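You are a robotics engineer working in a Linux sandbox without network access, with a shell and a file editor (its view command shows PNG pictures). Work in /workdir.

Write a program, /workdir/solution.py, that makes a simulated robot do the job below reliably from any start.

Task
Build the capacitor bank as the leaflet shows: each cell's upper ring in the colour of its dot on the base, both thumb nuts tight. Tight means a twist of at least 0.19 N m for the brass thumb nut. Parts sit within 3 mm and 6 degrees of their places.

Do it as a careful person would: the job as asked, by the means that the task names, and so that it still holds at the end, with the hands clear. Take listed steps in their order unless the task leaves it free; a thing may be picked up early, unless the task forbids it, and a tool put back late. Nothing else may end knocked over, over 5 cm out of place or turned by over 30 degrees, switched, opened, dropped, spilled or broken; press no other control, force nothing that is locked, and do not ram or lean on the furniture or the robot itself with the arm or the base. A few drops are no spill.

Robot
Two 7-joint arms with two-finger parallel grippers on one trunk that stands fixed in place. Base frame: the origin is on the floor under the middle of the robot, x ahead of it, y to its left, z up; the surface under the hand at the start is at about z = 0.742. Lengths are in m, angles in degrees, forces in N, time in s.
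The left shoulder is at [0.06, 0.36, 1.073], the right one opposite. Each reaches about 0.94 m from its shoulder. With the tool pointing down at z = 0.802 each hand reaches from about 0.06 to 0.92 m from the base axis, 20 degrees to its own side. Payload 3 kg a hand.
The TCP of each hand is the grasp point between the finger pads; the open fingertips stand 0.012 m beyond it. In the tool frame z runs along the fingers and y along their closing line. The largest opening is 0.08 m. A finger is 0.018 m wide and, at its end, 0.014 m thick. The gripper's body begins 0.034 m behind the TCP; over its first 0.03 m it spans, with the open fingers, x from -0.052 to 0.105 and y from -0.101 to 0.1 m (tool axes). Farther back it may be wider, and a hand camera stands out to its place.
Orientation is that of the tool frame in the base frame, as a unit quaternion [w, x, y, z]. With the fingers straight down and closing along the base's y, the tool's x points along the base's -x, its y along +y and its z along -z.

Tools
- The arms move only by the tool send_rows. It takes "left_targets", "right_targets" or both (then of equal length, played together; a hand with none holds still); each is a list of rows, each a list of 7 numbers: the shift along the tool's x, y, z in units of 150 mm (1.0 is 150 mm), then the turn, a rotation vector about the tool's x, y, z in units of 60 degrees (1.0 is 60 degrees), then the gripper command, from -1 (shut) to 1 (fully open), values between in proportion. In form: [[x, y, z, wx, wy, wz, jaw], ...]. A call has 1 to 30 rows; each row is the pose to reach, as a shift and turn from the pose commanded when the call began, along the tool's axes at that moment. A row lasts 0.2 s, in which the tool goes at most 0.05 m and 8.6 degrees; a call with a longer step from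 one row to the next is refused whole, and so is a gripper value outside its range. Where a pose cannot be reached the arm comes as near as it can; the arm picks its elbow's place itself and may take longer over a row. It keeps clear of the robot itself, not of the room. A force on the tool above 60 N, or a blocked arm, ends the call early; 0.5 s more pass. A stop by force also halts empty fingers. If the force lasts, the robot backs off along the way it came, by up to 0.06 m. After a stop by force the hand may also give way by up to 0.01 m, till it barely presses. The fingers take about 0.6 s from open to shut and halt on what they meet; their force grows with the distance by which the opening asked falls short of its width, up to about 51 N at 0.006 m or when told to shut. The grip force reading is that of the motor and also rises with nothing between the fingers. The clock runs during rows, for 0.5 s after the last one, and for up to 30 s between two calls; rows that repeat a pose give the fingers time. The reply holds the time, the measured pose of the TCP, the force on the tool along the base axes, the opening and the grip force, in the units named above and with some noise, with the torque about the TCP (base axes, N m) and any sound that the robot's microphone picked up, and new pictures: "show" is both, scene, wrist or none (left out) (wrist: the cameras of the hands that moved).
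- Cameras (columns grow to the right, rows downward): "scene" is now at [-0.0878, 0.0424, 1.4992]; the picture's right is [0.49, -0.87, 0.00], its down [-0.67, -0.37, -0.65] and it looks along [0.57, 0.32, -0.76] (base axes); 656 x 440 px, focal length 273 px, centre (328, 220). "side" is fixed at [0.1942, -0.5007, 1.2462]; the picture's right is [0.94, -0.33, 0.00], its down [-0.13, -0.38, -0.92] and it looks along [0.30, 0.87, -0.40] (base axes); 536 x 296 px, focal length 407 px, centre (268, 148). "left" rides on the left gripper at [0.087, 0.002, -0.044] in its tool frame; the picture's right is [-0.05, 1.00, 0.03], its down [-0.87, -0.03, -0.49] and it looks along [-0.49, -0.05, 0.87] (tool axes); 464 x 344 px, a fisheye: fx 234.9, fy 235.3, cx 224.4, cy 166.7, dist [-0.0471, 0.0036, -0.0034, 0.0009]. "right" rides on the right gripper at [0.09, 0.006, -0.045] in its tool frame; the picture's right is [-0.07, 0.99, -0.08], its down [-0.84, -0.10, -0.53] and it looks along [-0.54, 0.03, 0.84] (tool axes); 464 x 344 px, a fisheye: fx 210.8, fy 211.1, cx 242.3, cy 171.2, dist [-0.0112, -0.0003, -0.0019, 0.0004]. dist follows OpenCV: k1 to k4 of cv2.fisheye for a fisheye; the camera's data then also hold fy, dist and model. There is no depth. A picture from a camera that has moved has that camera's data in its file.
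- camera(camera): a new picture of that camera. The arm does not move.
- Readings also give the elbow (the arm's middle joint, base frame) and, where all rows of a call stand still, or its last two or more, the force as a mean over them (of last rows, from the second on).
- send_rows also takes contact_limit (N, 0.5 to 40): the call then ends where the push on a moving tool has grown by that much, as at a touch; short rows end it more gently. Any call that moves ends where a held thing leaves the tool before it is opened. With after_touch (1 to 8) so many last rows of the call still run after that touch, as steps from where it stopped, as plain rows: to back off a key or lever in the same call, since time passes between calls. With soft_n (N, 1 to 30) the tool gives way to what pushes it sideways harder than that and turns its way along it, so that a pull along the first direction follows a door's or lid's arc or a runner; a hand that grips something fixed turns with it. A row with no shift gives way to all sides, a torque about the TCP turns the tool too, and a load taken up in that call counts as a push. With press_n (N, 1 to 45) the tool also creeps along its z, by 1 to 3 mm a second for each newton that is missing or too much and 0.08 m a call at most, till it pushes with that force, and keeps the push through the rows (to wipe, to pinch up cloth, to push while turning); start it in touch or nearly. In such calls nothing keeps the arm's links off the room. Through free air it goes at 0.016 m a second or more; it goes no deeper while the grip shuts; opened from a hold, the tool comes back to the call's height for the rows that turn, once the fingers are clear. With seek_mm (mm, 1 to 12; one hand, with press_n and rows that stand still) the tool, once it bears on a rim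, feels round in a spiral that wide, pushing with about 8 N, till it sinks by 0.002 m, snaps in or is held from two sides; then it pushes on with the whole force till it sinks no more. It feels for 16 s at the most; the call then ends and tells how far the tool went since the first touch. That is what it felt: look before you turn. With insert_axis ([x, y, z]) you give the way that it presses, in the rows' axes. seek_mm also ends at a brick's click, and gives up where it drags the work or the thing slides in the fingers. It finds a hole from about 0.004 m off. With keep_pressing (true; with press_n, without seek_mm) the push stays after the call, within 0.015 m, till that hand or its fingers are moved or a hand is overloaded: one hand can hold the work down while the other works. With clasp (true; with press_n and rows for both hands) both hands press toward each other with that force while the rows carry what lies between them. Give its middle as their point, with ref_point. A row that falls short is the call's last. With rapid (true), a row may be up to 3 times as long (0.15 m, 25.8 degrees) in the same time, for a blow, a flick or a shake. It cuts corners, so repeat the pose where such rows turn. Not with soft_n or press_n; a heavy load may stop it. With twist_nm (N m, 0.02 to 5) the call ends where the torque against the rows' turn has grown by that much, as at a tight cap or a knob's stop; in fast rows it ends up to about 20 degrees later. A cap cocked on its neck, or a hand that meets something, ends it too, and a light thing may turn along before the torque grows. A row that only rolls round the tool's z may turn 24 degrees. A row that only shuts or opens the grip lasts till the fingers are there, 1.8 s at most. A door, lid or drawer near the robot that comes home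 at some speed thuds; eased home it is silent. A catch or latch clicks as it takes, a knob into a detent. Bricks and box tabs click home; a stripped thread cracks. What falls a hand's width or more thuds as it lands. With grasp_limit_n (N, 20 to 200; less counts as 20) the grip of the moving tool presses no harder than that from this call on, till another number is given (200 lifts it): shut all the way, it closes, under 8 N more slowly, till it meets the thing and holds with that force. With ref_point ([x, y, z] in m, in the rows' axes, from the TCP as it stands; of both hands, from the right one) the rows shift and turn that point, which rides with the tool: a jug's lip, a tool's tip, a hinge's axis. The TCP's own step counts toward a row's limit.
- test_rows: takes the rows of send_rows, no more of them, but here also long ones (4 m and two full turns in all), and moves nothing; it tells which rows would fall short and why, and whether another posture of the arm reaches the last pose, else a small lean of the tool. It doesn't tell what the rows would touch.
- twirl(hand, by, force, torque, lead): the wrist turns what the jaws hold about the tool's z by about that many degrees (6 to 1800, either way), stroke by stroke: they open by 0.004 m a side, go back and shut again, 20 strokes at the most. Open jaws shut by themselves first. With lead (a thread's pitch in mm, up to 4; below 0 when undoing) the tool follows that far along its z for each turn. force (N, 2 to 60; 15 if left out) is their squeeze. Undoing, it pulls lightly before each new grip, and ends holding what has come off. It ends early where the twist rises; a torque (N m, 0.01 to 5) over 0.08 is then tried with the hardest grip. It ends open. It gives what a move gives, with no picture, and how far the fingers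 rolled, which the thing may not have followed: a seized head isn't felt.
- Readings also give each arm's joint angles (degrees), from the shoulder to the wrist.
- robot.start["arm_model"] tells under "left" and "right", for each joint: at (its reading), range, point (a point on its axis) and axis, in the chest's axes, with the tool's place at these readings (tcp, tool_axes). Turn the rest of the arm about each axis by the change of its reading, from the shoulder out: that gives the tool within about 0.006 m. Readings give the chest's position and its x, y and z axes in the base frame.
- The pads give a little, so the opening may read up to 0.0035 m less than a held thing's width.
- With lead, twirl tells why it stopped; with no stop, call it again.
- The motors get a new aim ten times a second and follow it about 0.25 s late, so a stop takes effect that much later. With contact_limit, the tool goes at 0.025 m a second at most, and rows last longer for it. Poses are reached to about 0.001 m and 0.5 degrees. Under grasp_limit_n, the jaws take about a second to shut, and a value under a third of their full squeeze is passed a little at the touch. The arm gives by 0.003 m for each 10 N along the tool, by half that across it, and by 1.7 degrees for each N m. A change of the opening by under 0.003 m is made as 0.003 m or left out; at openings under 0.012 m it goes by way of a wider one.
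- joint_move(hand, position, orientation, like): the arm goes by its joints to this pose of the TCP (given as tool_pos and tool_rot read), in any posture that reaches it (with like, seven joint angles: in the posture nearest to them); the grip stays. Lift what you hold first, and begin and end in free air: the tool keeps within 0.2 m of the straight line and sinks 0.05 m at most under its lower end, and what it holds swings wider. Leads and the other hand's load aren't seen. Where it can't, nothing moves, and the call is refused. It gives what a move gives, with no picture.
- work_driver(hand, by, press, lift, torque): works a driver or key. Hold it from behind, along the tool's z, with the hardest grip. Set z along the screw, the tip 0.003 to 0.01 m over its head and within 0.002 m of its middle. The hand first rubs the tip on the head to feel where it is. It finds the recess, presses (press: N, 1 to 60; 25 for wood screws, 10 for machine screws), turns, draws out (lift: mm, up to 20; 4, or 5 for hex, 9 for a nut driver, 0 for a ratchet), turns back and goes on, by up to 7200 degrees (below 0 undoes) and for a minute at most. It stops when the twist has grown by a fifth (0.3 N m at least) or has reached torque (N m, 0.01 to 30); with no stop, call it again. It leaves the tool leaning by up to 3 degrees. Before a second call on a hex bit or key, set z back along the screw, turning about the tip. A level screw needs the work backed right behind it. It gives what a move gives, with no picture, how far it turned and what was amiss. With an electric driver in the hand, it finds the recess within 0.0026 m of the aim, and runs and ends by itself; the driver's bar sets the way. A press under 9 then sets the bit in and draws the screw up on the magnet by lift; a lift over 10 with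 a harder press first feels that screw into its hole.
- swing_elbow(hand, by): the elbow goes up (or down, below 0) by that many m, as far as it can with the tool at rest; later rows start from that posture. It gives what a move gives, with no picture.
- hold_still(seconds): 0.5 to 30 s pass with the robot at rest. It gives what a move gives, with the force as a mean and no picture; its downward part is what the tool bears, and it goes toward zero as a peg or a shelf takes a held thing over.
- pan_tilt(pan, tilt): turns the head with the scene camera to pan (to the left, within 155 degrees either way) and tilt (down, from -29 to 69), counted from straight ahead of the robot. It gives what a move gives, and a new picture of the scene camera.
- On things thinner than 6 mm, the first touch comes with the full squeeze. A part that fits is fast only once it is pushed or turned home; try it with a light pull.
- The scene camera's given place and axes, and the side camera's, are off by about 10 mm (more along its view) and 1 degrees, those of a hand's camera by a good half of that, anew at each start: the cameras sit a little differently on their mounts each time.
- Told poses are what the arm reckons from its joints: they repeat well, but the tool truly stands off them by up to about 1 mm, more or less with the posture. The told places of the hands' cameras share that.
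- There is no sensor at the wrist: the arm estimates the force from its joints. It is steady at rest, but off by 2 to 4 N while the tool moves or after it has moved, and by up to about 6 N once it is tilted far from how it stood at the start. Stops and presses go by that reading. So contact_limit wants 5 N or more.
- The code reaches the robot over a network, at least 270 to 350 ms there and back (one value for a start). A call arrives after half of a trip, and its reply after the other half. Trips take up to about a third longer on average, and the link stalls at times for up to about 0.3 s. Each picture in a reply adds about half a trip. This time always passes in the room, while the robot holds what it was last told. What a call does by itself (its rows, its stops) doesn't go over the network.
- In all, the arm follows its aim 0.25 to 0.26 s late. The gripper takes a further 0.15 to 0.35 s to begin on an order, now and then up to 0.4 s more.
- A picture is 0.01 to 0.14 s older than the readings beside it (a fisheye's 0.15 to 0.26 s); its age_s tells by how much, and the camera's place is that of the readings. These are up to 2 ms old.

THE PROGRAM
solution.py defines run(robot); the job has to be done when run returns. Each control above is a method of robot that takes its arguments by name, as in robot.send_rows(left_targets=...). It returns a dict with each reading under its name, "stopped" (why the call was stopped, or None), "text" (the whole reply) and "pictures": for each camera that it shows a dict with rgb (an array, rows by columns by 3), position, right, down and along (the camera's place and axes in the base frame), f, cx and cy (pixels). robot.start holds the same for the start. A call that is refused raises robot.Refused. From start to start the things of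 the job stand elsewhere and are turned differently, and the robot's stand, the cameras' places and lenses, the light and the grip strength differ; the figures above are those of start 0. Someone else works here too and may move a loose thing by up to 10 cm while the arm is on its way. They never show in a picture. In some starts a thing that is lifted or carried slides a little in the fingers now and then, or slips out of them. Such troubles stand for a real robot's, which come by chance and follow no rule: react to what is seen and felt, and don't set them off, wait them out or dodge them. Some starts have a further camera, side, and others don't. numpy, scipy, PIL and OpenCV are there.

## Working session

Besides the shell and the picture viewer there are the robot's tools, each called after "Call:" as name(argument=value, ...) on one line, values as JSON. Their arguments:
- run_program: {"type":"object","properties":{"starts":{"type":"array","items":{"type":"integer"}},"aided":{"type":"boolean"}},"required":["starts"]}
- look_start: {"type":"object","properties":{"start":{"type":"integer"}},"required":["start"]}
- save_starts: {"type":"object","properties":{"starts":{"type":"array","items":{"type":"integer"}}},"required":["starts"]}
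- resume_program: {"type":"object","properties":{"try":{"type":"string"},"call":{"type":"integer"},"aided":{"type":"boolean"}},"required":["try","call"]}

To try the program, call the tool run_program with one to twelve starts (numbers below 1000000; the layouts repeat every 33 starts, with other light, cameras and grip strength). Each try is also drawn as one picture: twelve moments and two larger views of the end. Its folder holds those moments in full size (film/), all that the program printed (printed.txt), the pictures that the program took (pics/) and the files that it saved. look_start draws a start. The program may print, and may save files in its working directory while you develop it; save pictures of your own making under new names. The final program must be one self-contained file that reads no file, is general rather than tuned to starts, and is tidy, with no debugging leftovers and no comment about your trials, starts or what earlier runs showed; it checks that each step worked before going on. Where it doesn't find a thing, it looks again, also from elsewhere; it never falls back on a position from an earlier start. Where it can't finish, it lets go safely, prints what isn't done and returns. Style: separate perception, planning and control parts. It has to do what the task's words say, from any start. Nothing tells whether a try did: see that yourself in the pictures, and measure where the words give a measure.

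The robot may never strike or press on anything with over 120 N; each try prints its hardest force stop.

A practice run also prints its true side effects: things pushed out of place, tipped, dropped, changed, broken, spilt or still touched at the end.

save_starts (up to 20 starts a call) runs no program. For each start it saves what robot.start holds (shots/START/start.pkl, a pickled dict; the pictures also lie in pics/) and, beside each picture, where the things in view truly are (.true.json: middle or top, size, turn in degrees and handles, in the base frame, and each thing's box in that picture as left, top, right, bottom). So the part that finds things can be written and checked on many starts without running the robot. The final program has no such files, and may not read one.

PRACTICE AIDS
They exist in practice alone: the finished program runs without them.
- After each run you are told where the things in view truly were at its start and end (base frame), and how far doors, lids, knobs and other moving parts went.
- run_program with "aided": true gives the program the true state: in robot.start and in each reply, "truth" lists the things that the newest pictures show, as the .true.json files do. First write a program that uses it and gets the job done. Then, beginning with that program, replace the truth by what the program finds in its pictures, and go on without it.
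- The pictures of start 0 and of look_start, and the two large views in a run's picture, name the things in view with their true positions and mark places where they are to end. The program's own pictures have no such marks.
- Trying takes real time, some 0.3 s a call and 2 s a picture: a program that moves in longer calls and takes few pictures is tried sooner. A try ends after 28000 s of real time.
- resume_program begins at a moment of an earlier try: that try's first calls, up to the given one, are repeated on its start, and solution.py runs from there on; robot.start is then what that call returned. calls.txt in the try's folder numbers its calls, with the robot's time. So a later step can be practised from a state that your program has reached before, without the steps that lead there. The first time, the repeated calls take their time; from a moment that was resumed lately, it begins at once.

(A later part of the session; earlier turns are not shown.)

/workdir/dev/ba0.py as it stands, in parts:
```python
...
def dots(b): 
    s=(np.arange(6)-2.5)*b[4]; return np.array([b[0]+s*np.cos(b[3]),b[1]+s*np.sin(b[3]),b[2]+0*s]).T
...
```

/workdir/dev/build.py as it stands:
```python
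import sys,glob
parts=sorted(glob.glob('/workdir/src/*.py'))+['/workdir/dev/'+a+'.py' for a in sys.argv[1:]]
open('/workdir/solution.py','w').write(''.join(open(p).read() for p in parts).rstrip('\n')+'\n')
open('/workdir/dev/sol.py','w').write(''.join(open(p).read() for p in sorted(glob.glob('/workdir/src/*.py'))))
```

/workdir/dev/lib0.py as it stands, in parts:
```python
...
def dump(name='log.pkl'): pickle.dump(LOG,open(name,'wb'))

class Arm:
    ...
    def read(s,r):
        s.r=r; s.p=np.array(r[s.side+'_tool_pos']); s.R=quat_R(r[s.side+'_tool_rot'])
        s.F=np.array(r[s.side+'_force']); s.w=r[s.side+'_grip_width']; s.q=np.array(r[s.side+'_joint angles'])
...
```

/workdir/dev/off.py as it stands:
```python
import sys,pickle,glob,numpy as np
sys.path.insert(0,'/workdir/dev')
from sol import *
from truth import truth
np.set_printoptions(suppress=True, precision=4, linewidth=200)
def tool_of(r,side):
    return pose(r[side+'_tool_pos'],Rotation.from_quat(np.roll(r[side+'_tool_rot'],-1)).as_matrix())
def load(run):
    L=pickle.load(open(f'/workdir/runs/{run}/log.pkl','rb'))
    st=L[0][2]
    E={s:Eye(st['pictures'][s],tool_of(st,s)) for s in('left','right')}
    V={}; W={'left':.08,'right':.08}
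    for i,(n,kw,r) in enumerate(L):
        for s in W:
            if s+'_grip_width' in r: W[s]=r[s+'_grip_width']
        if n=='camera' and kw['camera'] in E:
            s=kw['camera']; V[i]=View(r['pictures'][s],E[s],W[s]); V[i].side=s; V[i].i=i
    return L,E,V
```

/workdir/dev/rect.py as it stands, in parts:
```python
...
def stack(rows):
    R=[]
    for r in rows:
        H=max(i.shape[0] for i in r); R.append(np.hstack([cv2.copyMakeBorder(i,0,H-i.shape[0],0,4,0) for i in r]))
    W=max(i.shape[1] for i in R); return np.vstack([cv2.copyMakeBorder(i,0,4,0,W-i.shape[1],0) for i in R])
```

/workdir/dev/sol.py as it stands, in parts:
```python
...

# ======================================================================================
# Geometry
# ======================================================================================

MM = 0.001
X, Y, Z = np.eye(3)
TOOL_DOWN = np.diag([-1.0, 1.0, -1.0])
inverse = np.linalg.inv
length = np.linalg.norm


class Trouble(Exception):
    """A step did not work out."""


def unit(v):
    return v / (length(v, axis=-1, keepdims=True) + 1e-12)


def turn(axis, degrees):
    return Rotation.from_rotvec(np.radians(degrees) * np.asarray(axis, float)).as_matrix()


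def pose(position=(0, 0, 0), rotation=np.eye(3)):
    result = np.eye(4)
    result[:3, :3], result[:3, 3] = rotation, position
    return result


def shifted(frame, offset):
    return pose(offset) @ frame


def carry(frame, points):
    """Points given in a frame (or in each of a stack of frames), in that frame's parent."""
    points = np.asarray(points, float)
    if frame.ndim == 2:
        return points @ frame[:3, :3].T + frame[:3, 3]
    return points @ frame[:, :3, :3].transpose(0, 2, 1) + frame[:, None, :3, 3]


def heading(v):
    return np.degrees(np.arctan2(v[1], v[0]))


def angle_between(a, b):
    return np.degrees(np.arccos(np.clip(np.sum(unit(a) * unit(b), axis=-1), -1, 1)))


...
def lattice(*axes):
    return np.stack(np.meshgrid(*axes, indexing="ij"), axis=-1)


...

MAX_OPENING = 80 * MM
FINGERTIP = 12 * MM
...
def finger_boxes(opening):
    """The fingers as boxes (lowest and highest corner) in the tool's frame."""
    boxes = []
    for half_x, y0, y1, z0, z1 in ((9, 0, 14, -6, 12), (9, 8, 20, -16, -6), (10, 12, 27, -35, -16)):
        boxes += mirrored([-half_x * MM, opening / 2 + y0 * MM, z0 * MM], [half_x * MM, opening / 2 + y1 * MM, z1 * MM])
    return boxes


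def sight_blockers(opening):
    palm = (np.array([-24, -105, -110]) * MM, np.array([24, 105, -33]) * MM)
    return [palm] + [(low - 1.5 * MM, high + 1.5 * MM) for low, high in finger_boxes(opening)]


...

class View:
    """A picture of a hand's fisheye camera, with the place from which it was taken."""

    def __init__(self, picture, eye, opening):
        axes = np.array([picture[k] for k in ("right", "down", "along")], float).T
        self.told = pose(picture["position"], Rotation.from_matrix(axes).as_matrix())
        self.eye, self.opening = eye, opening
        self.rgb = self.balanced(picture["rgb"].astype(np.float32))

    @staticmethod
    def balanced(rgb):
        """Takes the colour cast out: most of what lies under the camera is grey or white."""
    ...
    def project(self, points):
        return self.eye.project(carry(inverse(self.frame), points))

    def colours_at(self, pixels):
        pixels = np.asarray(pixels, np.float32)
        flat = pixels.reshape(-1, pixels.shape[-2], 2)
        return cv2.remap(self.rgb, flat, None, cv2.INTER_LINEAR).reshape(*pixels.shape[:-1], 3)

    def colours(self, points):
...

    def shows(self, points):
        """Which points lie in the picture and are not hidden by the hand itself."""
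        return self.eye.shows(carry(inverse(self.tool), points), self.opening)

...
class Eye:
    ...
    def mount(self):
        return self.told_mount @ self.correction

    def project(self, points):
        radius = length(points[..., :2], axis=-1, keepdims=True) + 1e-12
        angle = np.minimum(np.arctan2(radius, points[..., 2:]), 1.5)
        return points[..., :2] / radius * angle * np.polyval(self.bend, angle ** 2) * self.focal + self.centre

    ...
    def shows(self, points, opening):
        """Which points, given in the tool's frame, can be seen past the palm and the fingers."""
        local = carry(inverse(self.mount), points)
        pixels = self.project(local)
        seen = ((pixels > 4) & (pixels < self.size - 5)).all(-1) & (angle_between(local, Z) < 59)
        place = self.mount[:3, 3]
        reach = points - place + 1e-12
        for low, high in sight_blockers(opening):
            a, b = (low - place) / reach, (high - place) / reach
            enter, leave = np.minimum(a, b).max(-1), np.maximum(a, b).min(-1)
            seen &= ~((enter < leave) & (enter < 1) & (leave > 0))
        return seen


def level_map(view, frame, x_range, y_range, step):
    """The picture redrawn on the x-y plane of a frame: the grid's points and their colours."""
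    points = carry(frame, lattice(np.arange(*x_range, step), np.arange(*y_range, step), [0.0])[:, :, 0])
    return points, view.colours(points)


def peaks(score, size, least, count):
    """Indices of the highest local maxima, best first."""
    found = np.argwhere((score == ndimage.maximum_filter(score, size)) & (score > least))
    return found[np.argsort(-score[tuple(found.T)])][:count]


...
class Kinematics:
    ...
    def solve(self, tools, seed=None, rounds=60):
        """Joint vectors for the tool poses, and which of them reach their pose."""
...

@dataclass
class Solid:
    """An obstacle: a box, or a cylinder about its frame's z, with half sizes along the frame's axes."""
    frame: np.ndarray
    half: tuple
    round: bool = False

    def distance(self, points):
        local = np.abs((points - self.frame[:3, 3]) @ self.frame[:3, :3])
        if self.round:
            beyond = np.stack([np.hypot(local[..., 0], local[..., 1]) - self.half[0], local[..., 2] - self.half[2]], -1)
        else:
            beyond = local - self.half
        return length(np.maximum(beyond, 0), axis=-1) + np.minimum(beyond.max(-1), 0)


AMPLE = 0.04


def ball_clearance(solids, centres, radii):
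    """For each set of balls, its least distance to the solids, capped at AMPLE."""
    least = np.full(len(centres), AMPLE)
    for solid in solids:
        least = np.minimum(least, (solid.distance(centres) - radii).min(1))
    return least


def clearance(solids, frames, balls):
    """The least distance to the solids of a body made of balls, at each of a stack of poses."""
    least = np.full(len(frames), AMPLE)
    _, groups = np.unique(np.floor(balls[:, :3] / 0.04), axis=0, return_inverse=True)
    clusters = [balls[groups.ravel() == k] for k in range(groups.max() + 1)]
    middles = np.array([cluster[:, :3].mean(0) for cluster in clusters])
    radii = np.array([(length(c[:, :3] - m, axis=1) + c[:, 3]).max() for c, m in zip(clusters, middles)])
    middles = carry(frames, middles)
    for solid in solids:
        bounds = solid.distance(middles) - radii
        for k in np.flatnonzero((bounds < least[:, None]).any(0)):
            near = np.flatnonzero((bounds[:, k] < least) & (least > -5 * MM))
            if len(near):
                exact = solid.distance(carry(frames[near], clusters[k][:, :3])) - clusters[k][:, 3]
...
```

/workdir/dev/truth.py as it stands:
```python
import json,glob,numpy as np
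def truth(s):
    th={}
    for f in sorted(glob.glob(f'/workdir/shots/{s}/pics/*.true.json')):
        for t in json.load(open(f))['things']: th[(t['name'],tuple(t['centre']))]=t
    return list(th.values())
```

View /workdir/v/m.png

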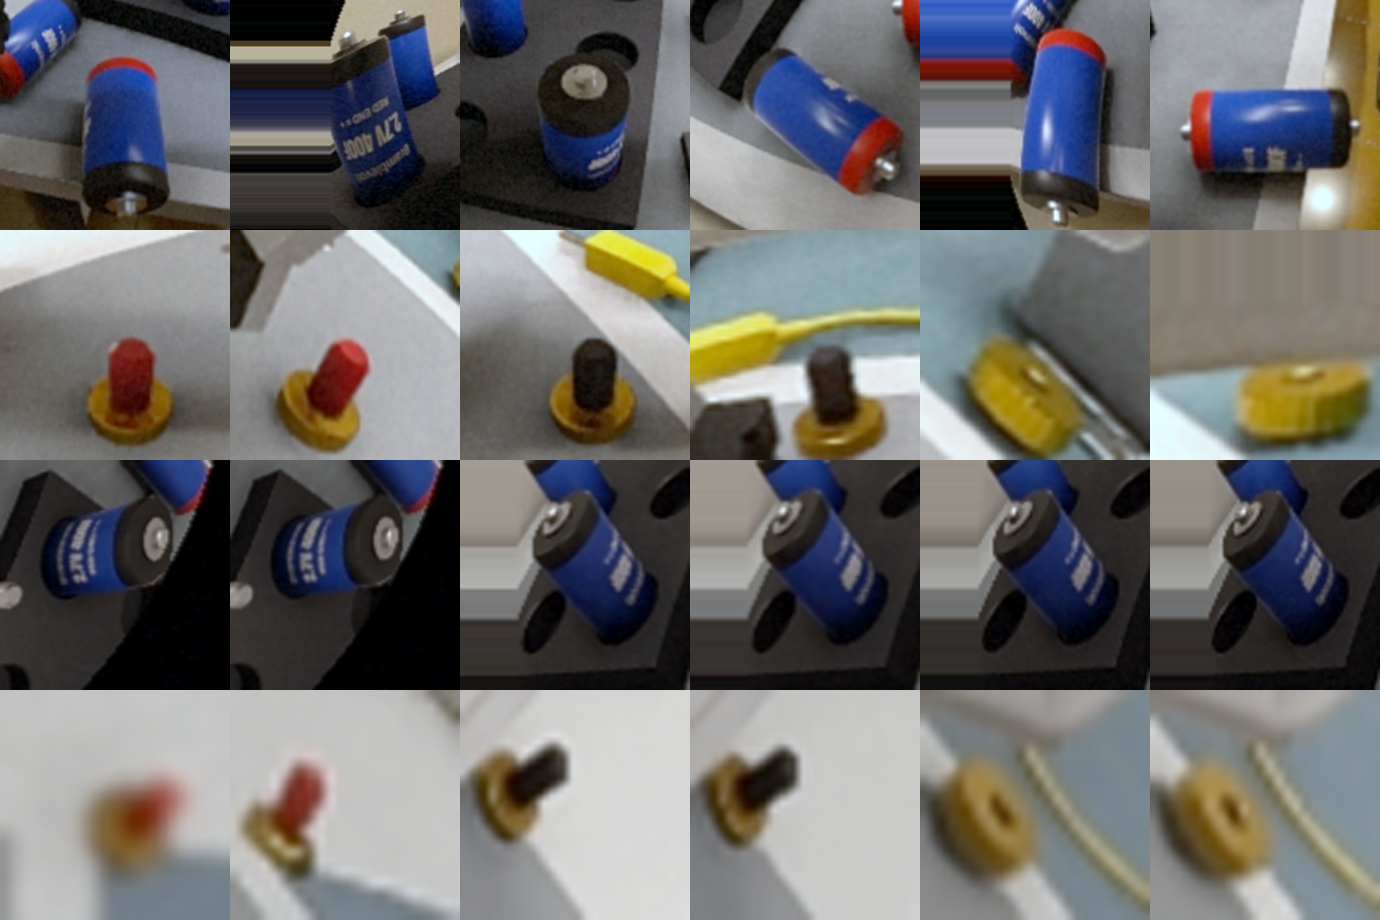

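```bash
cd /workdir && python3 - <<'EOF'
import re
s=open('src/b_shapes.py').read()
hand=s[s.index('MAX_OPENING = 80'):]
k=open('src/f_kin.py').read()
k=k[:k.index('@dataclass\nclass Solid')]+k[k.index('AMPLE = 0.04'):]
open('src/f_kin.py','w').write(k)
open('src/b_shapes.py','w').write('''@dataclass
class Solid:
    """A box, or a cylinder about its frame's z, with half sizes along the frame's axes."""
    frame: np.ndarray
    half: tuple
    round: bool = False
    holes: tuple = ()  # (x, y, radius) of bores along z that can be seen through

    def moved(self, frame):
        return Solid(frame @ self.frame, self.half, self.round, self.holes)

    def local(self, points):
        return (points - self.frame[:3, 3]) @ self.frame[:3, :3]

    def distance(self, points):
        local = np.abs(self.local(points))
        if self.round:
            beyond = np.stack([np.hypot(local[..., 0], local[..., 1]) - self.half[0], local[..., 2] - self.half[2]], -1)
        else:
            beyond = local - self.half
        return length(np.maximum(beyond, 0), axis=-1) + np.minimum(beyond.max(-1), 0)

    def hides(self, eye, points):
        """Which points lie behind this solid as seen from the eye."""
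        start, half = self.local(eye), np.maximum(np.array(self.half) - 0.3 * MM, 0)
        way = self.local(points) - start + 1e-12
        a, b = (-half - start) / way, (half - start) / way
        enter, leave = np.minimum(a, b).max(-1), np.minimum(np.maximum(a, b).min(-1), 1)
        if self.round:
            speed = (way[..., :2] ** 2).sum(-1)
            nearest = -(way[..., :2] @ start[:2]) / speed
            chord = np.sqrt(np.maximum(nearest ** 2 - (start[:2] @ start[:2] - half[0] ** 2) / speed, 0))
            enter, leave = np.maximum(enter, nearest - chord), np.minimum(leave, nearest + chord)
        hidden = np.maximum(enter, 0) < leave
        for x, y, radius in self.holes:
            ends = [length(start[:2] + t[..., None] * way[..., :2] - [x, y], axis=-1) for t in (enter, leave)]
            hidden &= np.maximum(*ends) > radius + 0.1 * MM
        return hidden


class Shape:
    """A thing's surface, sampled for comparison with pictures. It is put together in mm.

    An edge sample holds a point, the edge's direction and the normals of the faces on either side;
    a marked one shows also where it is no outline. A spot holds a point and its normal, and has a paint.
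    """

    def __init__(self, scale=1.0, spacing=2.0):
        self.unit, self.spacing = scale * MM, spacing
        self.solids, self.edges, self.marked = [], np.zeros((0, 4, 3)), np.zeros(0, bool)
        self.spots, self.paints = np.zeros((0, 2, 3)), np.zeros(0, str)

    def steps(self, start, end, coarse=1):
        count = max(1, round(length(np.subtract(end, start)) / self.spacing / coarse))
        return np.linspace(start, end, 2 * count + 1)[1::2]

    def add_edges(self, points, direction, one_side, other_side, marked=True):
        rows = np.stack(np.broadcast_arrays(points * self.unit, direction, one_side, other_side), -2).reshape(-1, 4, 3)
        self.edges, self.marked = np.r_[self.edges, rows], np.r_[self.marked, np.full(len(rows), marked)]

    def add_spots(self, points, normals, paint):
        rows = np.stack(np.broadcast_arrays(points * self.unit, normals), -2).reshape(-1, 2, 3)
        self.spots, self.paints = np.r_[self.spots, rows], np.r_[self.paints, np.full(len(rows), paint)]

    def spokes(self, radius, coarse=1, least=12):
        angles = np.linspace(0, 2 * np.pi, max(least, round(2 * np.pi * radius / self.spacing / coarse)), endpoint=False)
        return np.stack([np.cos(angles), np.sin(angles), 0 * angles], -1)

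    def turned(self, profile, centre=(0, 0, 0)):
        """Adds a round body: (radius, height, paint of what follows), up its outside and inward on top."""
        corners, paints = np.array([row[:2] for row in profile], float), [row[2] for row in profile]
        normals = unit(np.diff(corners, axis=0) @ [[0, -1], [1, 0]])
        for k, (normal, start, end) in enumerate(zip(normals, corners, corners[1:])):
            if k:
                out, before = self.spokes(start[0]), normals[k - 1]
                self.add_edges(centre + start[0] * out + start[1] * Z, np.cross(Z, out), before[0] * out + before[1] * Z,
                               normal[0] * out + normal[1] * Z, paints[k] != paints[k - 1] or normal @ before < 0.3)
            for radius, height in self.steps(start, end, 2):
                out = self.spokes(radius, 2.5, 8)
                self.add_spots(centre + radius * out + height * Z, normal[0] * out + normal[1] * Z, paints[k])
            if end[1] > start[1]:
                out, radius = self.spokes(0, least=40), min(start[0], end[0])
                sides = [(normal[0] * out + normal[1] * Z) @ turn(Z, angle) for angle in (-4.5, 4.5)]
                points = np.array([centre + r * out + height * Z for r, height in self.steps(start, end)])
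                self.add_edges(points, normal[0] * Z - normal[1] * out, *sides, marked=False)
                self.solids.append(Solid(pose((centre + (start[1] + end[1]) / 2 * Z) * self.unit),
                                         np.array([radius, radius, (end[1] - start[1]) / 2]) * self.unit, True))
        return self

    def plate(self, size, paint, holes=(), centre=(0, 0, 0)):
        """Adds a box with bores (x, y, radius) along z."""
        half, axes = np.array(size) / 2, np.eye(3)
        for k, one, other in itertools.product(range(3), (-1, 1), (-1, 1)):
            sides = one * axes[k - 1], other * axes[k - 2]
            self.add_edges(centre + self.steps(*[half * (sum(sides) + end * axes[k]) for end in (-1, 1)]), axes[k], *sides)
        for k, side in itertools.product(range(3), (-1, 1)):
            points = lattice(*[[side * h] if i == k else self.steps(-h, h, 2) for i, h in enumerate(half)]).reshape(-1, 3)
            for x, y, radius in holes:
                points = points[length(points[:, :2] - [x, y], axis=1) > radius + 1]
            self.add_spots(centre + points, side * axes[k], paint)
        for (x, y, radius), side in itertools.product(holes, (-1, 1)):
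            out = self.spokes(radius)
            self.add_edges(centre + radius * out + [x, y, side * half[2]], np.cross(Z, out), side * Z, -out)
        self.solids.append(Solid(pose(np.array(centre) * self.unit), half * self.unit, False, np.array(holes) * self.unit))
        return self

    def facing(self, eye):
        """The edge samples that show from a place in the shape's frame, and which of them are outlines."""
        fronts = np.einsum("nij,nj->ni", self.edges[:, 2:], eye - self.edges[:, 0]) > 0
        shown = (fronts[:, 0] != fronts[:, 1]) | (self.marked & fronts.all(1))
        for solid in self.solids:
            shown[shown] = ~solid.hides(eye, self.edges[shown, 0])
        return self.edges[shown], ~fronts[shown].all(1)


# ======================================================================================
# The kit and the hand
# ======================================================================================
# The kit's sizes are nominal and in mm; its one common scale is measured on the base. The base's frame
# lies on its top face between the rods, with x from the red end to the black end and the dots at -y.
# Every other part has its frame in its middle; a cell's z points to its red ring.

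PITCH = 42
SEATS = (np.arange(6) - 2.5) * PITCH
DOTS = np.array([[x, -31.3, 0.0] for x in SEATS])
RODS = (-142, 142)
ROD_HEIGHT, SPACER_HEIGHT, BASE_HEIGHT = 98, 13, 14


''' + hand)
v=open('src/c_view.py').read()
a=v.index('# ======================================================================================\n# Perception: the base')
cal=v[a:]; v=v[:a]
v=v.replace('''        place = self.mount[:3, 3]
        reach = points - place + 1e-12
        for low, high in sight_blockers(opening):
            a, b = (low - place) / reach, (high - place) / reach
            enter, leave = np.minimum(a, b).max(-1), np.maximum(a, b).min(-1)
            seen &= ~((enter < leave) & (enter < 1) & (leave > 0))
        return seen''','''        for solid in sight_blockers(opening):
            seen &= ~solid.hides(self.mount[:3, 3], points)
        return seen''')
v=v.replace('''    def shows(self, points):
        """Which points lie in the picture and are not hidden by the hand itself."""
        return self.eye.shows(carry(inverse(self.tool), points), self.opening)''','''    def shows(self, points, solids=()):
        """Which points lie in the picture and are hidden neither by the hand nor by the solids."""
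        seen = self.eye.shows(carry(inverse(self.tool), points), self.opening)
        for solid in solids:
            seen &= ~solid.hides(self.frame[:3, 3], points)
        return seen''')
open('src/c_view.py','w').write(v)
open('/tmp/cal_old.py','w').write(cal)
s=open('src/b_shapes.py').read()
s=s.replace('''    palm = (np.array([-24, -105, -110]) * MM, np.array([24, 105, -33]) * MM)
    return [palm] + [(low - 1.5 * MM, high + 1.5 * MM) for low, high in finger_boxes(opening)]''','''    palm = Solid(pose([0, 0, -0.072]), (0.024, 0.105, 0.039))
    return [palm] + [Solid(pose((low + high) / 2), (high - low) / 2 + 2 * MM) for low, high in finger_boxes(opening)]''')
open('src/b_shapes.py','w').write(s)
open('src/d_fit.py','w').write('''# ======================================================================================
# Perception: fitting a shape to the edges in pictures
# ======================================================================================

@dataclass
class Match:
    """A shape's edge samples in one view, with the nearest edges of the picture."""
    points: np.ndarray
    across: np.ndarray
    found: np.ndarray
    trust: np.ndarray
    outline: np.ndarray


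def match_edges(view, shape, into_camera, reach, screens):
    """Looks for the picture's edges up to reach pixels beside those of the shape."""
    edges, outline = shape.facing(inverse(into_camera)[:3, 3])
    seen = view.shows(carry(view.frame @ into_camera, edges[:, 0]), screens)
    edges, outline = edges[seen], outline[seen]
    if len(edges) < 5:
        return None
    pixels = view.eye.project(carry(into_camera, edges[:, 0]))
    along = unit(view.eye.project(carry(into_camera, edges[:, 0] + 0.1 * MM * edges[:, 1])) - pixels)
    across, offsets = along @ [[0, 1], [-1, 0]], np.arange(-reach - 1, reach + 1.1, 0.5)
    lines = pixels[:, None] + offsets[:, None] * across[:, None]
    colours = np.mean([view.colours_at(lines + side * along[:, None], smooth=True) for side in (-0.8, 0.8)], axis=0)
    slope = length(colours[:, 2:] - colours[:, :-2], axis=-1)
    before, here, after = slope[:, :-2], slope[:, 1:-1], slope[:, 2:]
    offsets = offsets[2:-2] + 0.25 * (after - before) / np.maximum(2 * here - before - after, 1e-6)
    contrast = np.where((here >= before) & (here > after), here, 0) / (3 + 0.035 * colours[:, 2:-2].mean(-1))
    best = np.arange(len(edges)), np.argmax(contrast / (1.5 + contrast) / (1 + 2 * (offsets / reach) ** 2), axis=1)
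    found = (pixels * across).sum(1) + np.clip(offsets[best], -reach - 1, reach + 1)
    return Match(edges[:, 0], across, found, contrast[best] ** 3 / (1 + contrast[best] ** 3), outline)


def align(shape, views, into_cameras, spread, reaches, screens=()):
    """Finds the values for which the shape's edges fall on those of the pictures.

    into_cameras maps values to the shape's pose in each camera; the values are expected within about
    spread of zero. Returns them, their covariance, and the share of the outline that is borne out.
    """
    values, covariance, support = np.zeros(len(spread)), np.diag(spread ** 2), 0.0
    for reach in reaches:
        matches = [match_edges(view, shape, frame, reach, screens) for view, frame in zip(views, into_cameras(values))]
        if not any(matches):
            return values, covariance, 0.0

        def misses(trial):
            return np.concatenate([(view.eye.project(carry(frame, match.points)) * match.across).sum(1) - match.found
                                   for view, frame, match in zip(views, into_cameras(trial), matches) if match])

        trust = np.concatenate([match.trust for match in matches if match])
        worth = np.concatenate([np.where(match.outline, 1.0, 0.6) for match in matches if match])
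        miss = left = misses(values)
        slopes = np.stack([misses(values + step) - miss for step in np.diag(spread) * 1e-3], 1) * 1e3
        for tolerance in (0.6, 0.4, 0.3, 0.25, 0.25):
            weighted = slopes.T * (2 * trust * worth / (1 + (left / (tolerance * reach)) ** 2) ** 1.5)
            doubt = inverse(weighted @ slopes + np.eye(len(spread)))
            step = -doubt @ (weighted @ miss + values / spread)
            left = miss + slopes @ step
        values, covariance = values + step * spread, doubt * np.outer(spread, spread)
        support = np.average(trust / (1 + (left / 1.1) ** 6), weights=worth)
    return values, covariance, support


def nudged(frame, values, pivot):
    """The frame, shifted along and turned about the axes of a pivot frame by six values."""
    return pivot @ pose(values[:3], turn(values[3:6], 1)) @ inverse(pivot) @ frame


COARSE, FINE = (9, 7, 5, 4, 3, 2, 2), (4, 3, 2, 2)
LEVEL = np.array([5 * MM, 5 * MM, 0.3 * MM, 0.05, 0.05, 5])
FREE = np.array([5 * MM, 5 * MM, 3 * MM, 5, 5, 5])


def fit(shape, guess, views, spread=LEVEL, reaches=FINE, screens=(), pivot=None):
    """The shape's pose near a guess, and how well the pictures bear it out (0 to 1)."""
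    pivot = pose(guess[:3, 3]) if pivot is None else pivot
    cameras = inverse(np.array([view.frame for view in views]))
    values, _, support = align(shape, views, lambda v: cameras @ nudged(guess, v, pivot), spread, reaches, screens)
    return nudged(guess, values, pivot), support


''')
v=open('src/c_view.py').read()
v=v.replace('''    def colours_at(self, pixels):
        pixels = np.asarray(pixels, np.float32)
        flat = pixels.reshape(-1, pixels.shape[-2], 2)
        return cv2.remap(self.rgb, flat, None, cv2.INTER_LINEAR).reshape(*pixels.shape[:-1], 3)
''','''    def colours_at(self, pixels, smooth=False):
        return sample(self.smooth, pixels, cv2.INTER_LANCZOS4) if smooth else sample(self.rgb, pixels)
''').replace('''        self.rgb = self.balanced(picture["rgb"].astype(np.float32))
''','''        self.rgb = self.balanced(picture["rgb"].astype(np.float32))
        self.smooth = cv2.GaussianBlur(self.rgb, (0, 0), 0.6)
''').replace('''class View:
''','''def sample(image, pixels, method=cv2.INTER_LINEAR):
    flat = np.asarray(pixels, np.float32).reshape(-1, pixels.shape[-2], 2)
    return cv2.remap(image, flat, None, method).reshape(pixels.shape[:-1] + image.shape[2:])


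class View:
''')
open('src/c_view.py','w').write(v)
EOF
cat > src/d_gcal.py <<'EOF'
# ======================================================================================
# Perception: the base's dots, and the calibration of the cameras on them
# ======================================================================================

def spot_strength(image, radius):
    """How far each pixel stands out over all of a ring around it."""
    image = cv2.GaussianBlur(image, (0, 0), radius / 5)
    ring = np.rint(radius * np.array([turn(Z, a)[:2, 0] for a in range(0, 360, 45)])).astype(int)
    return np.min([image - np.roll(image, offset, (0, 1)) for offset in ring], axis=0)


def find_base(view, centre, reach):
    """The frame and the scale of a base whose six dots show near a point, or None."""
    points, colours = level_map(view, pose(centre), (-reach, reach), (-reach, reach), MM)
    logs = np.log(colours + 8)
    red, dark = spot_strength(logs[..., 0] - logs[..., 1], 6), spot_strength(-logs[..., 0], 6)
    reds = peaks(red, 9, 0.1, 40)
    red, dark = ndimage.maximum_filter(red, 5), ndimage.maximum_filter(dark, 5)
    best, row = 0.07, None
    for first, fifth in itertools.permutations(reds, 2):
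        cells = np.rint(first + (fifth - first) * np.arange(6)[:, None] / 4).astype(int)
        if 0.8 < length(fifth - first) / (4 * PITCH) < 1.22 and 0 <= cells.min() and cells.max() < len(red):
            score = np.sort(np.r_[red[tuple(cells[::2].T)], dark[tuple(cells[1::2].T)]])[:2].mean()
            if score > best:
                best, row = score, points[tuple(cells.T)]
    if row is None:
        return None
    scale, rotation = length(row[5] - row[0]) / (5 * PITCH * MM), turn(Z, heading(row[5] - row[0]))
    return pose(row.mean(0) - rotation @ DOTS.mean(0) * scale * MM, rotation), scale


def resized(frame, factor):
    return frame @ np.diag([factor, factor, factor, 1.0])


def locate_dots(view, centre):
    """The pixels at the middles of the six dots, or None."""
    found = find_base(view, centre, 0.2)
    if found is None:
        return None
    frame, support = fit(with_dots(Shape(spacing=1.2)), resized(*found), [view], FREE, (2, 2, 2))
    return view.project(carry(frame, DOTS * MM)) if support > 0.6 else None


def dot_pixels(eye, tools, base, values):
    """Where the dots appear from each tool pose.

    The values change the base (shift, heading, size) and the camera's mount (shift, turn).
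    """
    base = resized(nudged(base, np.r_[values[:3], 0, 0, values[3]], pose(base[:3, 3])), 1 + values[4])
    cameras = tools @ eye.told_mount @ pose(values[5:8], turn(values[8:], 1))
    return eye.project(carry(inverse(cameras) @ base, DOTS * MM))


CALIBRATION_SPREAD = np.array([0.1, 0.1, 0.05, 20, 0.2, 0.01, 0.01, 0.02, 1.5, 1.5, 1.5])


def dot_weights(eye, tools, base):
    """For each view, what turns its misses into independent ones: the told tool pose is a little off, too."""
    wobbles = [pose(step[:3], turn(step[3:], 1)) for step in np.diag([0.25 * MM] * 3 + [0.04] * 3)]
    still = dot_pixels(eye, tools, base, np.zeros(11))
    slopes = np.stack([dot_pixels(eye, tools @ wobble, base, np.zeros(11)) - still for wobble in wobbles], -1)
    slopes = slopes.reshape(len(tools), 12, 6)
    return inverse(np.linalg.cholesky(0.08 ** 2 * np.eye(12) + slopes @ slopes.transpose(0, 2, 1)))


def most_telling(eye, tools, base, count):
    """Indices of those tool poses from which the dots pin the camera's mount down best."""
    slopes = np.stack([dot_pixels(eye, tools, base, step) - dot_pixels(eye, tools, base, 0 * step)
                       for step in np.diag(CALIBRATION_SPREAD) * 1e-4], axis=-1).reshape(len(tools), 12, 11) * 1e4
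    slopes = dot_weights(eye, tools, base) @ slopes
    gains = slopes.transpose(0, 2, 1) @ slopes
    matter = (CALIBRATION_SPREAD * [0, 0, 1, 0.002, 0.15, 1, 1, 1, 0.002, 0.002, 0.002]) ** 2
    known, chosen = np.eye(11), []
    for _ in range(min(count, len(tools))):
        doubt = np.einsum("nii,i->n", inverse(known + gains), matter)
        doubt[chosen] = np.inf
        chosen.append(int(np.argmin(doubt)))
        known = known + gains[chosen[-1]]
    return chosen


def calibrate(eye, views, base, scale, base_known):
    """Corrects the camera's mount from views of the dots. Returns the base's frame and scale, or None."""
    seen = [(view.tool, locate_dots(view, base[:3, 3])) for view in views]
    seen, sized = [pair for pair in seen if pair[1] is not None], resized(base, scale)
    spread = CALIBRATION_SPREAD.copy()
    if base_known:
        spread[2], spread[4] = MM, 0.002
    while len(seen) >= 7:
        tools, pixels = map(np.array, zip(*seen))
        weights = dot_weights(eye, tools, sized)

        def misses(values):
            return (weights @ (dot_pixels(eye, tools, sized, values) - pixels).reshape(-1, 12, 1))[..., 0]

        values = least_squares(lambda v: np.r_[misses(v * spread).ravel(), v], np.zeros(11), method="lm").x * spread
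        worst = np.sqrt((misses(values) ** 2).mean(1))
        if worst.max() < 3:
            eye.correction, eye.calibrated = pose(values[5:8], turn(values[8:], 1)), True
            return pose(base[:3, 3] + values[:3], turn(Z, values[3]) @ base[:3, :3]), scale * (1 + values[4])
        del seen[int(np.argmax(worst))]
    return None


EOF
python3 - <<'EOF'
s=open('/workdir/src/b_shapes.py').read()
s=s.replace('''ROD_HEIGHT, SPACER_HEIGHT, BASE_HEIGHT = 98, 13, 14

''','''ROD_HEIGHT, SPACER_HEIGHT, BASE_HEIGHT = 98, 13, 14


def with_dots(shape):
    for dot, paint in zip(DOTS, itertools.cycle(["red", "black"])):
        shape.turned([(5, 0, ""), (4, 0, paint), (0, 0, "")], dot)
    return shape

''')
open('/workdir/src/b_shapes.py','w').write(s)
EOF
python3 dev/build.py
cat >> dev/off.py <<'EOF'
import os
SURVEYS=sorted([os.path.basename(r) for r in glob.glob('/workdir/runs/009*')+glob.glob('/workdir/runs/010*')],key=lambda r:int(r.split('start')[1]))
def survey(run,redo=False):
    L,E,V=load(run); vs=list(V.values()); st=L[0][2]; f=f'/workdir/runs/{run}/cal.pkl'
    if redo or not os.path.exists(f):
        sc=st['pictures']['scene']; aim=sc['position']+sc['along']*(.756-sc['position'][2])/sc['along'][2]
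        b=find_base(vs[0],aim,.4); out={}
        for side in E:
            b=calibrate(E[side],[v for v in vs[1:] if v.side==side][:8],*b,side=='right'); out[side]=(b,E[side].correction)
        pickle.dump(out,open(f,'wb'))
    out=pickle.load(open(f,'rb'))
    for s in E: E[s].correction=out[s][1]
    return L,E,vs,out
EOF
cat > /tmp/t.py <<'EOF'
import sys,os; sys.path.insert(0,'/workdir/dev')
from off import *
import sol,time
src=open('/workdir/src/d_gcal.py').read().replace("        if worst.max() < 3:","        print('   ',worst.round(1))\n        if worst.max() < 3:"); exec(src,sol.__dict__); import off; off.calibrate=sol.calibrate
for run in SURVEYS:
    t=time.time(); L,E,vs,out=survey(run,True)
    print(run,*[(o[0][0][:3,3],round(heading(o[0][0][:3,0]),2),round(o[0][1],4)) for o in out.values()],round(time.time()-t,1))
EOF
python3 /tmp/t.py | sed 's/np.float64//g;s/array//g'
```

```text
    [0.8 1.  0.6 0.9 1.3 0.3 1.  0.5]
    [0.5 0.5 0.7 0.5 0.5 0.4 0.9 0.4]
009_start0 (([0.5698, 0.4024, 0.7575]), (-80.89), (1.0511)) (([0.5692, 0.4038, 0.7573]), (-80.87), (1.0519)) 0.7
    [0.7 0.7 0.9 0.3 0.7 0.4 0.4 0.6]
    [0.3 1.1 0.5 0.5 0.4 0.7 0.5 0.4]
010_start3 (([0.6496, 0.0481, 0.7554]), (-95.71), (0.9955)) (([0.65  , 0.0487, 0.7561]), (-95.7), (0.9956)) 0.7
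    [0.9 0.6 0.8 0.3 1.1 0.9 0.4 0.7]
    [0.8 1.1 1.2 0.7 0.5 1.5 0.9 0.6]
010_start6 (([0.6443, 0.4038, 0.7595]), (-70.85), (0.9921)) (([0.6454, 0.4031, 0.7601]), (-70.99), (0.9931)) 0.6
    [0.8 0.5 0.4 0.4 0.4 0.3 0.4 0.5]
    [0.7 0.4 0.9 0.5 0.6 0.4 1.2 0.7]
009_start7 (([ 0.6886, -0.1347,  0.7594]), (-120.75), (0.9356)) (([ 0.6888, -0.1345,  0.7601]), (-120.63), (0.9357)) 0.6
    [0.7 0.6 0.4 0.4 0.3 0.3 0.7 0.5]
    [0.7 0.4 0.5 0.9 0.3 0.5 0.4 0.2]
010_start11 (([0.5528, 0.2358, 0.7547]), (-76.82), (1.0831)) (([0.5525, 0.2347, 0.755 ]), (-77.05), (1.0823)) 0.7
    [0.5 0.5 0.2 0.4 0.5 0.3 0.4 0.5]
    [0.6 0.7 1.  0.5 0.6 0.4 0.2 0.2]
010_start13 (([0.6592, 0.0825, 0.7488]), (-96.07), (0.9925)) (([0.6591, 0.0831, 0.749 ]), (-96.1), (0.9911)) 0.7
    [0.3 0.2 0.4 0.3 0.1 0.3 0.5 0.5]
    [0.4 0.6 0.5 0.5 0.3 0.4 0.5 0.4]
010_start17 (([0.6185, 0.0703, 0.7623]), (-105.02), (1.0133)) (([0.6188, 0.07  , 0.7626]), (-105.06), (1.0136)) 0.6
    [0.6 0.3 0.5 0.4 0.4 0.5 0.3 0.7]
    [0.6 0.3 0.4 0.5 0.6 0.7 0.3 0.6]
010_start21 (([0.6933, 0.1994, 0.7615]), (-83.07), (1.0147)) (([0.6935, 0.1994, 0.7617]), (-83.1), (1.0143)) 0.6
    [0.3 0.5 0.5 0.4 0.3 0.5 0.3 0.3]
    [0.9 0.9 0.9 0.6 0.5 0.5 0.4 0.7]
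009_start24 (([0.4623, 0.1215, 0.7575]), (-92.95), (1.0582)) (([0.4623, 0.1214, 0.7576]), (-93.03), (1.0567)) 0.6
    [0.5 0.5 1.1 0.5 0.6 0.7 0.3 0.7]
    [1.  0.2 0.5 0.7 0.2 0.5 0.5 0.8]
010_start26 (([0.5204, 0.2619, 0.7526]), (-80.59), (1.0004)) (([0.5196, 0.2623, 0.753 ]), (-80.54), (1.0001)) 0.6
    [1.1 0.3 0.4 0.4 0.5 0.7 0.6 0.6]
    [1.  0.8 0.4 0.3 0.9 0.5 0.9 1. ]
009_start28 (([0.8167, 0.0634, 0.7596]), (-94.18), (1.0283)) (([0.8161, 0.0627, 0.7604]), (-94.42), (1.0286)) 0.6
    [0.3 0.5 0.6 0.3 0.4 0.5 0.4 0.9]
    [0.7 0.6 0.6 0.5 0.7 0.4 0.5 0.3]
010_start30 (([0.5909, 0.2525, 0.7517]), (-86.47), (0.9746)) (([0.591 , 0.2521, 0.7521]), (-86.48), (0.9748)) 0.6
```

```bash
cd /workdir && cat > dev/dims.py <<'EOF'
from off import *
from scipy.spatial import cKDTree
def truth_pose(t):
    R=turn(Z,t['turn'] if 'turn' in t else t['yaw'])
    if 'cell' in t['name'] and 'frame' not in t['name']: R=R@turn(X,t.get('tilt',0))
    return pose(t['centre'],R)
def fit_dims(make,d0,cases,spread=LEVEL,rounds=4,sig=2.):
    """cases: (pose,scale,views,screens)"""
    d=np.array(d0,float); cases=[list(c) for c in cases]
    for it in range(rounds):
        H=np.eye(len(d))/sig**2; g=(d-d0)/sig**2; sup=[]
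        for c in cases:
            T,s,views,scr=c; sh=make(d,s); T,su=fit(sh,T,views,spread,(3,2,2),scr); c[0]=T; sup.append(su)
            dP=np.stack([(make(d+e*1e-4,s).edges[:,0]-sh.edges[:,0])*1e4 for e in np.eye(len(d))]); tree=cKDTree(sh.edges[:,0])
            J=[];r=[];w=[]
            for v in views:
                m=match_edges(v,sh,inverse(v.frame)@T,2.5,scr)
                if not m: continue
                f=lambda T,P:(v.project(carry(T,P))*m.across).sum(1)-m.found
                i=tree.query(m.points)[1]; r0=f(T,m.points)
                J.append(np.stack([(f(T,m.points+1e-2*p[i])-r0)*100 for p in dP]+[(f(nudged(T,e*1e-3,pose(T[:3,3])),m.points)-r0)*1e3 for e in np.diag(spread)],1)); r.append(r0); w.append(m.trust/(1+(r0/.7)**2)**1.5)
            if not J: continue
            J,r,w=np.vstack(J),np.concatenate(r),np.concatenate(w); A=(J.T*w)@J; b=(J.T*w)@r; n=len(d); A[n:,n:]+=np.eye(6)
            S=A[:n,n:]@inverse(A[n:,n:]); H+=A[:n,:n]-S@A[n:,:n]; g+=b[:n]-S@b[n:]
        d=d-1.3*np.linalg.solve(H,g)
    print(d.round(2),'+-',np.sqrt(np.diag(inverse(H))).round(2),'support',np.percentile(sup,[0,20,50,100]).round(2))
    return d,cases
def overlay(v,sh,T,size=230,r=None,screens=(),gamma=.75):
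    e,o=sh.facing(carry(inverse(T),v.frame[:3,3])); P=carry(T,e[:,0]); u=v.project(P); c=(u.min(0)+u.max(0))/2; r=r or (u.max(0)-u.min(0)).max()*.65; u=u[v.shows(P,screens)]
    k=-size/2/r; M=np.array([[k,0,size/2-k*c[0]],[0,k,size/2-k*c[1]]])
    im=cv2.warpAffine(v.rgb,M,(size,size),flags=cv2.INTER_CUBIC); im=(255*(im.clip(0,255)/255)**gamma).astype(np.uint8)[...,::-1].copy()
    for p in u@M[:,:2].T+M[:,2]: cv2.circle(im,tuple(np.rint(p*8).astype(int)),7,(0,255,0),-1,cv2.LINE_AA,3)
    return im
def sheet(ims,cols,f='m'):
    ims=list(ims)
    while len(ims)%cols: ims.append(ims[0]*0)
    cv2.imwrite(f'/workdir/v/{f}.png',np.vstack([np.hstack(ims[i:i+cols]) for i in range(0,len(ims),cols)]))
def nearest(vs,p,n,maxang=62):
    c=[v for v in vs if v.shows(p) and angle_between(v.frame[:3,3]-p,Z)<maxang]; c.sort(key=lambda v:length(v.frame[:3,3]-p)); return c[:n]
EOF
cat > /tmp/t.py <<'EOF'
import sys,os; sys.path.insert(0,'/workdir/dev')
from dims import *
print(truth(0)[0],truth(0)[1])
D=[(int(r.split('start')[1]),)+survey(r)[2:] for r in SURVEYS]
for n in('blue cell','link','frame','bar','red t','nut'):
    print(n,np.mean([np.array(t['size'])/o['left'][0][1] for s,vs,o in D for t in truth(s) if n in t['name']],0)*1e3,np.median([(t['centre'][2]-o['left'][0][0][2,3])/o['left'][0][1] for s,vs,o in D for t in truth(s) if n in t['name']])*1e3)
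def cases(name,n=5,f=lambda t:True,k=9):
    return [(truth_pose(t),o['left'][0][1],nearest(vs,np.array(t['centre']),n),()) for s,vs,o in D for t in [t for t in truth(s) if name in t['name'] and f(t)][:k]]
mk={'link':(lambda d,s:Shape(s).plate(d[:3],'copper',[(-d[3],0,d[4]),(d[3],0,d[4])]),[68,20,6,21,5]),
'frame':(lambda d,s:Shape(s,4).plate(d[:3],'dark',[(x,0,d[3]) for x in SEATS]+[(-d[4],0,d[5]),(d[4],0,d[5])]),[308,50.1,9,19,142,4.5]),
'bar':(lambda d,s:Shape(s,4).plate(d[:3],'white',[(-d[3],0,d[4]),(d[3],0,d[4]),(-d[5],0,d[6]),(d[5],0,d[6])]),[308,28,8,105,6.5,142,4.5]),
'nut':(lambda d,s:Shape(s).turned([(0,-6.5,'b'),(d[0],-6.5,'b'),(d[0],d[1],'b'),(d[2],d[1],'b'),(d[2],d[3],'b'),(d[4],d[3],''),(0,d[3],'')]),[7,-1.6,13,6.5,3.2]),
'red t':(lambda d,s:Shape(s).turned([(0,-11,'b'),(d[0],-11,'b'),(d[0],d[1],'b'),(d[2],d[1],'r'),(d[2],d[3]-2,'r'),(d[2]-1.5,d[3],'r'),(0,d[3],'')]),[10,-7,4.7,11]),
}
def cell(d,s):
    R,H,ring,disc,stud,top=d
    half=[(0,top,'metal'),(stud,top,'metal'),(stud,H,'metal'),(disc,H,'ring'),(R-1.5,H,'ring'),(R,H-1.5,'ring'),(R,ring,'blue')]
    return Shape(s,3).turned([(r,-z,p) for r,z,p in half]+[(r,z,p) for (r,z,_),(_,_,p) in zip(half[::-1],half[-2::-1]+[(0,0,'')])])
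mk['blue cell']=(cell,[17.5,31,23,8,3,39])
ims=[]
for n,(m,d0) in mk.items():
    print(n,end=' '); d,cs=fit_dims(m,d0,cases(n,f=lambda t:n!='blue cell' or t['tilt']==90,k=2),spread=LEVEL*[1,1,2,1,1,1])
    cs.sort(key=lambda c:length(c[2][0].frame[:3,3]-c[0][:3,3]) if c[2] else 9)
    ims+=[overlay(c[2][0],m(d,c[1]),c[0],300) for c in cs[:3]]
sheet(ims,6)
EOF
python3 /tmp/t.py
```

```text
{'name': 'blue cell', 'centre': [0.35, 0.741, 0.76], 'size': [0.037, 0.037, 0.082], 'yaw': -99.0, 'tilt': 90, 'foot_top_z': [0.739, 0.781], 'box': [177, 124, 203, 136]} {'name': 'blue cell', 'centre': [0.43, 0.646, 0.787], 'size': [0.037, 0.037, 0.082], 'yaw': 152.0, 'tilt': 180, 'foot_top_z': [0.746, 0.828], 'box': [213, 117, 227, 139]}
blue cell [35.0939 35.0939 77.8504] 27.977968948093714
link [68.1241 20.1025  5.9396] 2.420146985929431
frame [308.1701  50.171    8.976 ] -9.756402662925503
bar [308.1701  27.9261   7.9073] -10.05162913520082
red t [20.1025 20.1025 21.9968] -3.055754135019524
nut [25.9462 25.9462 13.015 ] -7.747850516293653
link [67.76 19.56  5.39 21.02  4.79] +- [0.07 0.03 0.08 0.04 0.03] support [0.83 0.86 0.89 0.95]
frame [308.04  50.2    7.5   18.4  141.71   4.17] +- [0.11 0.03 0.05 0.02 0.07 0.05] support [0.89 0.92 0.94 0.97]
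bar [308.17  28.16   7.31 104.64   6.16 141.54   3.27] +- [0.14 0.03 0.11 0.07 0.04 0.08 0.05] support [0.82 0.85 0.89 0.94]
nut [ 6.52 -1.67 12.37  6.48  3.07] +- [0.58 0.24 0.04 0.2  0.07] support [0.84 0.88 0.91 0.98]
red t [ 9.55 -5.89  4.63  9.5 ] +- [0.04 0.16 0.05 0.22] support [0.8  0.86 0.93 0.97]
blue cell [16.84 32.   23.98  7.79  2.36 38.12] +- [0.02 0.04 0.04 0.09 0.06 0.07] support [0.79 0.84 0.88 0.96]
```

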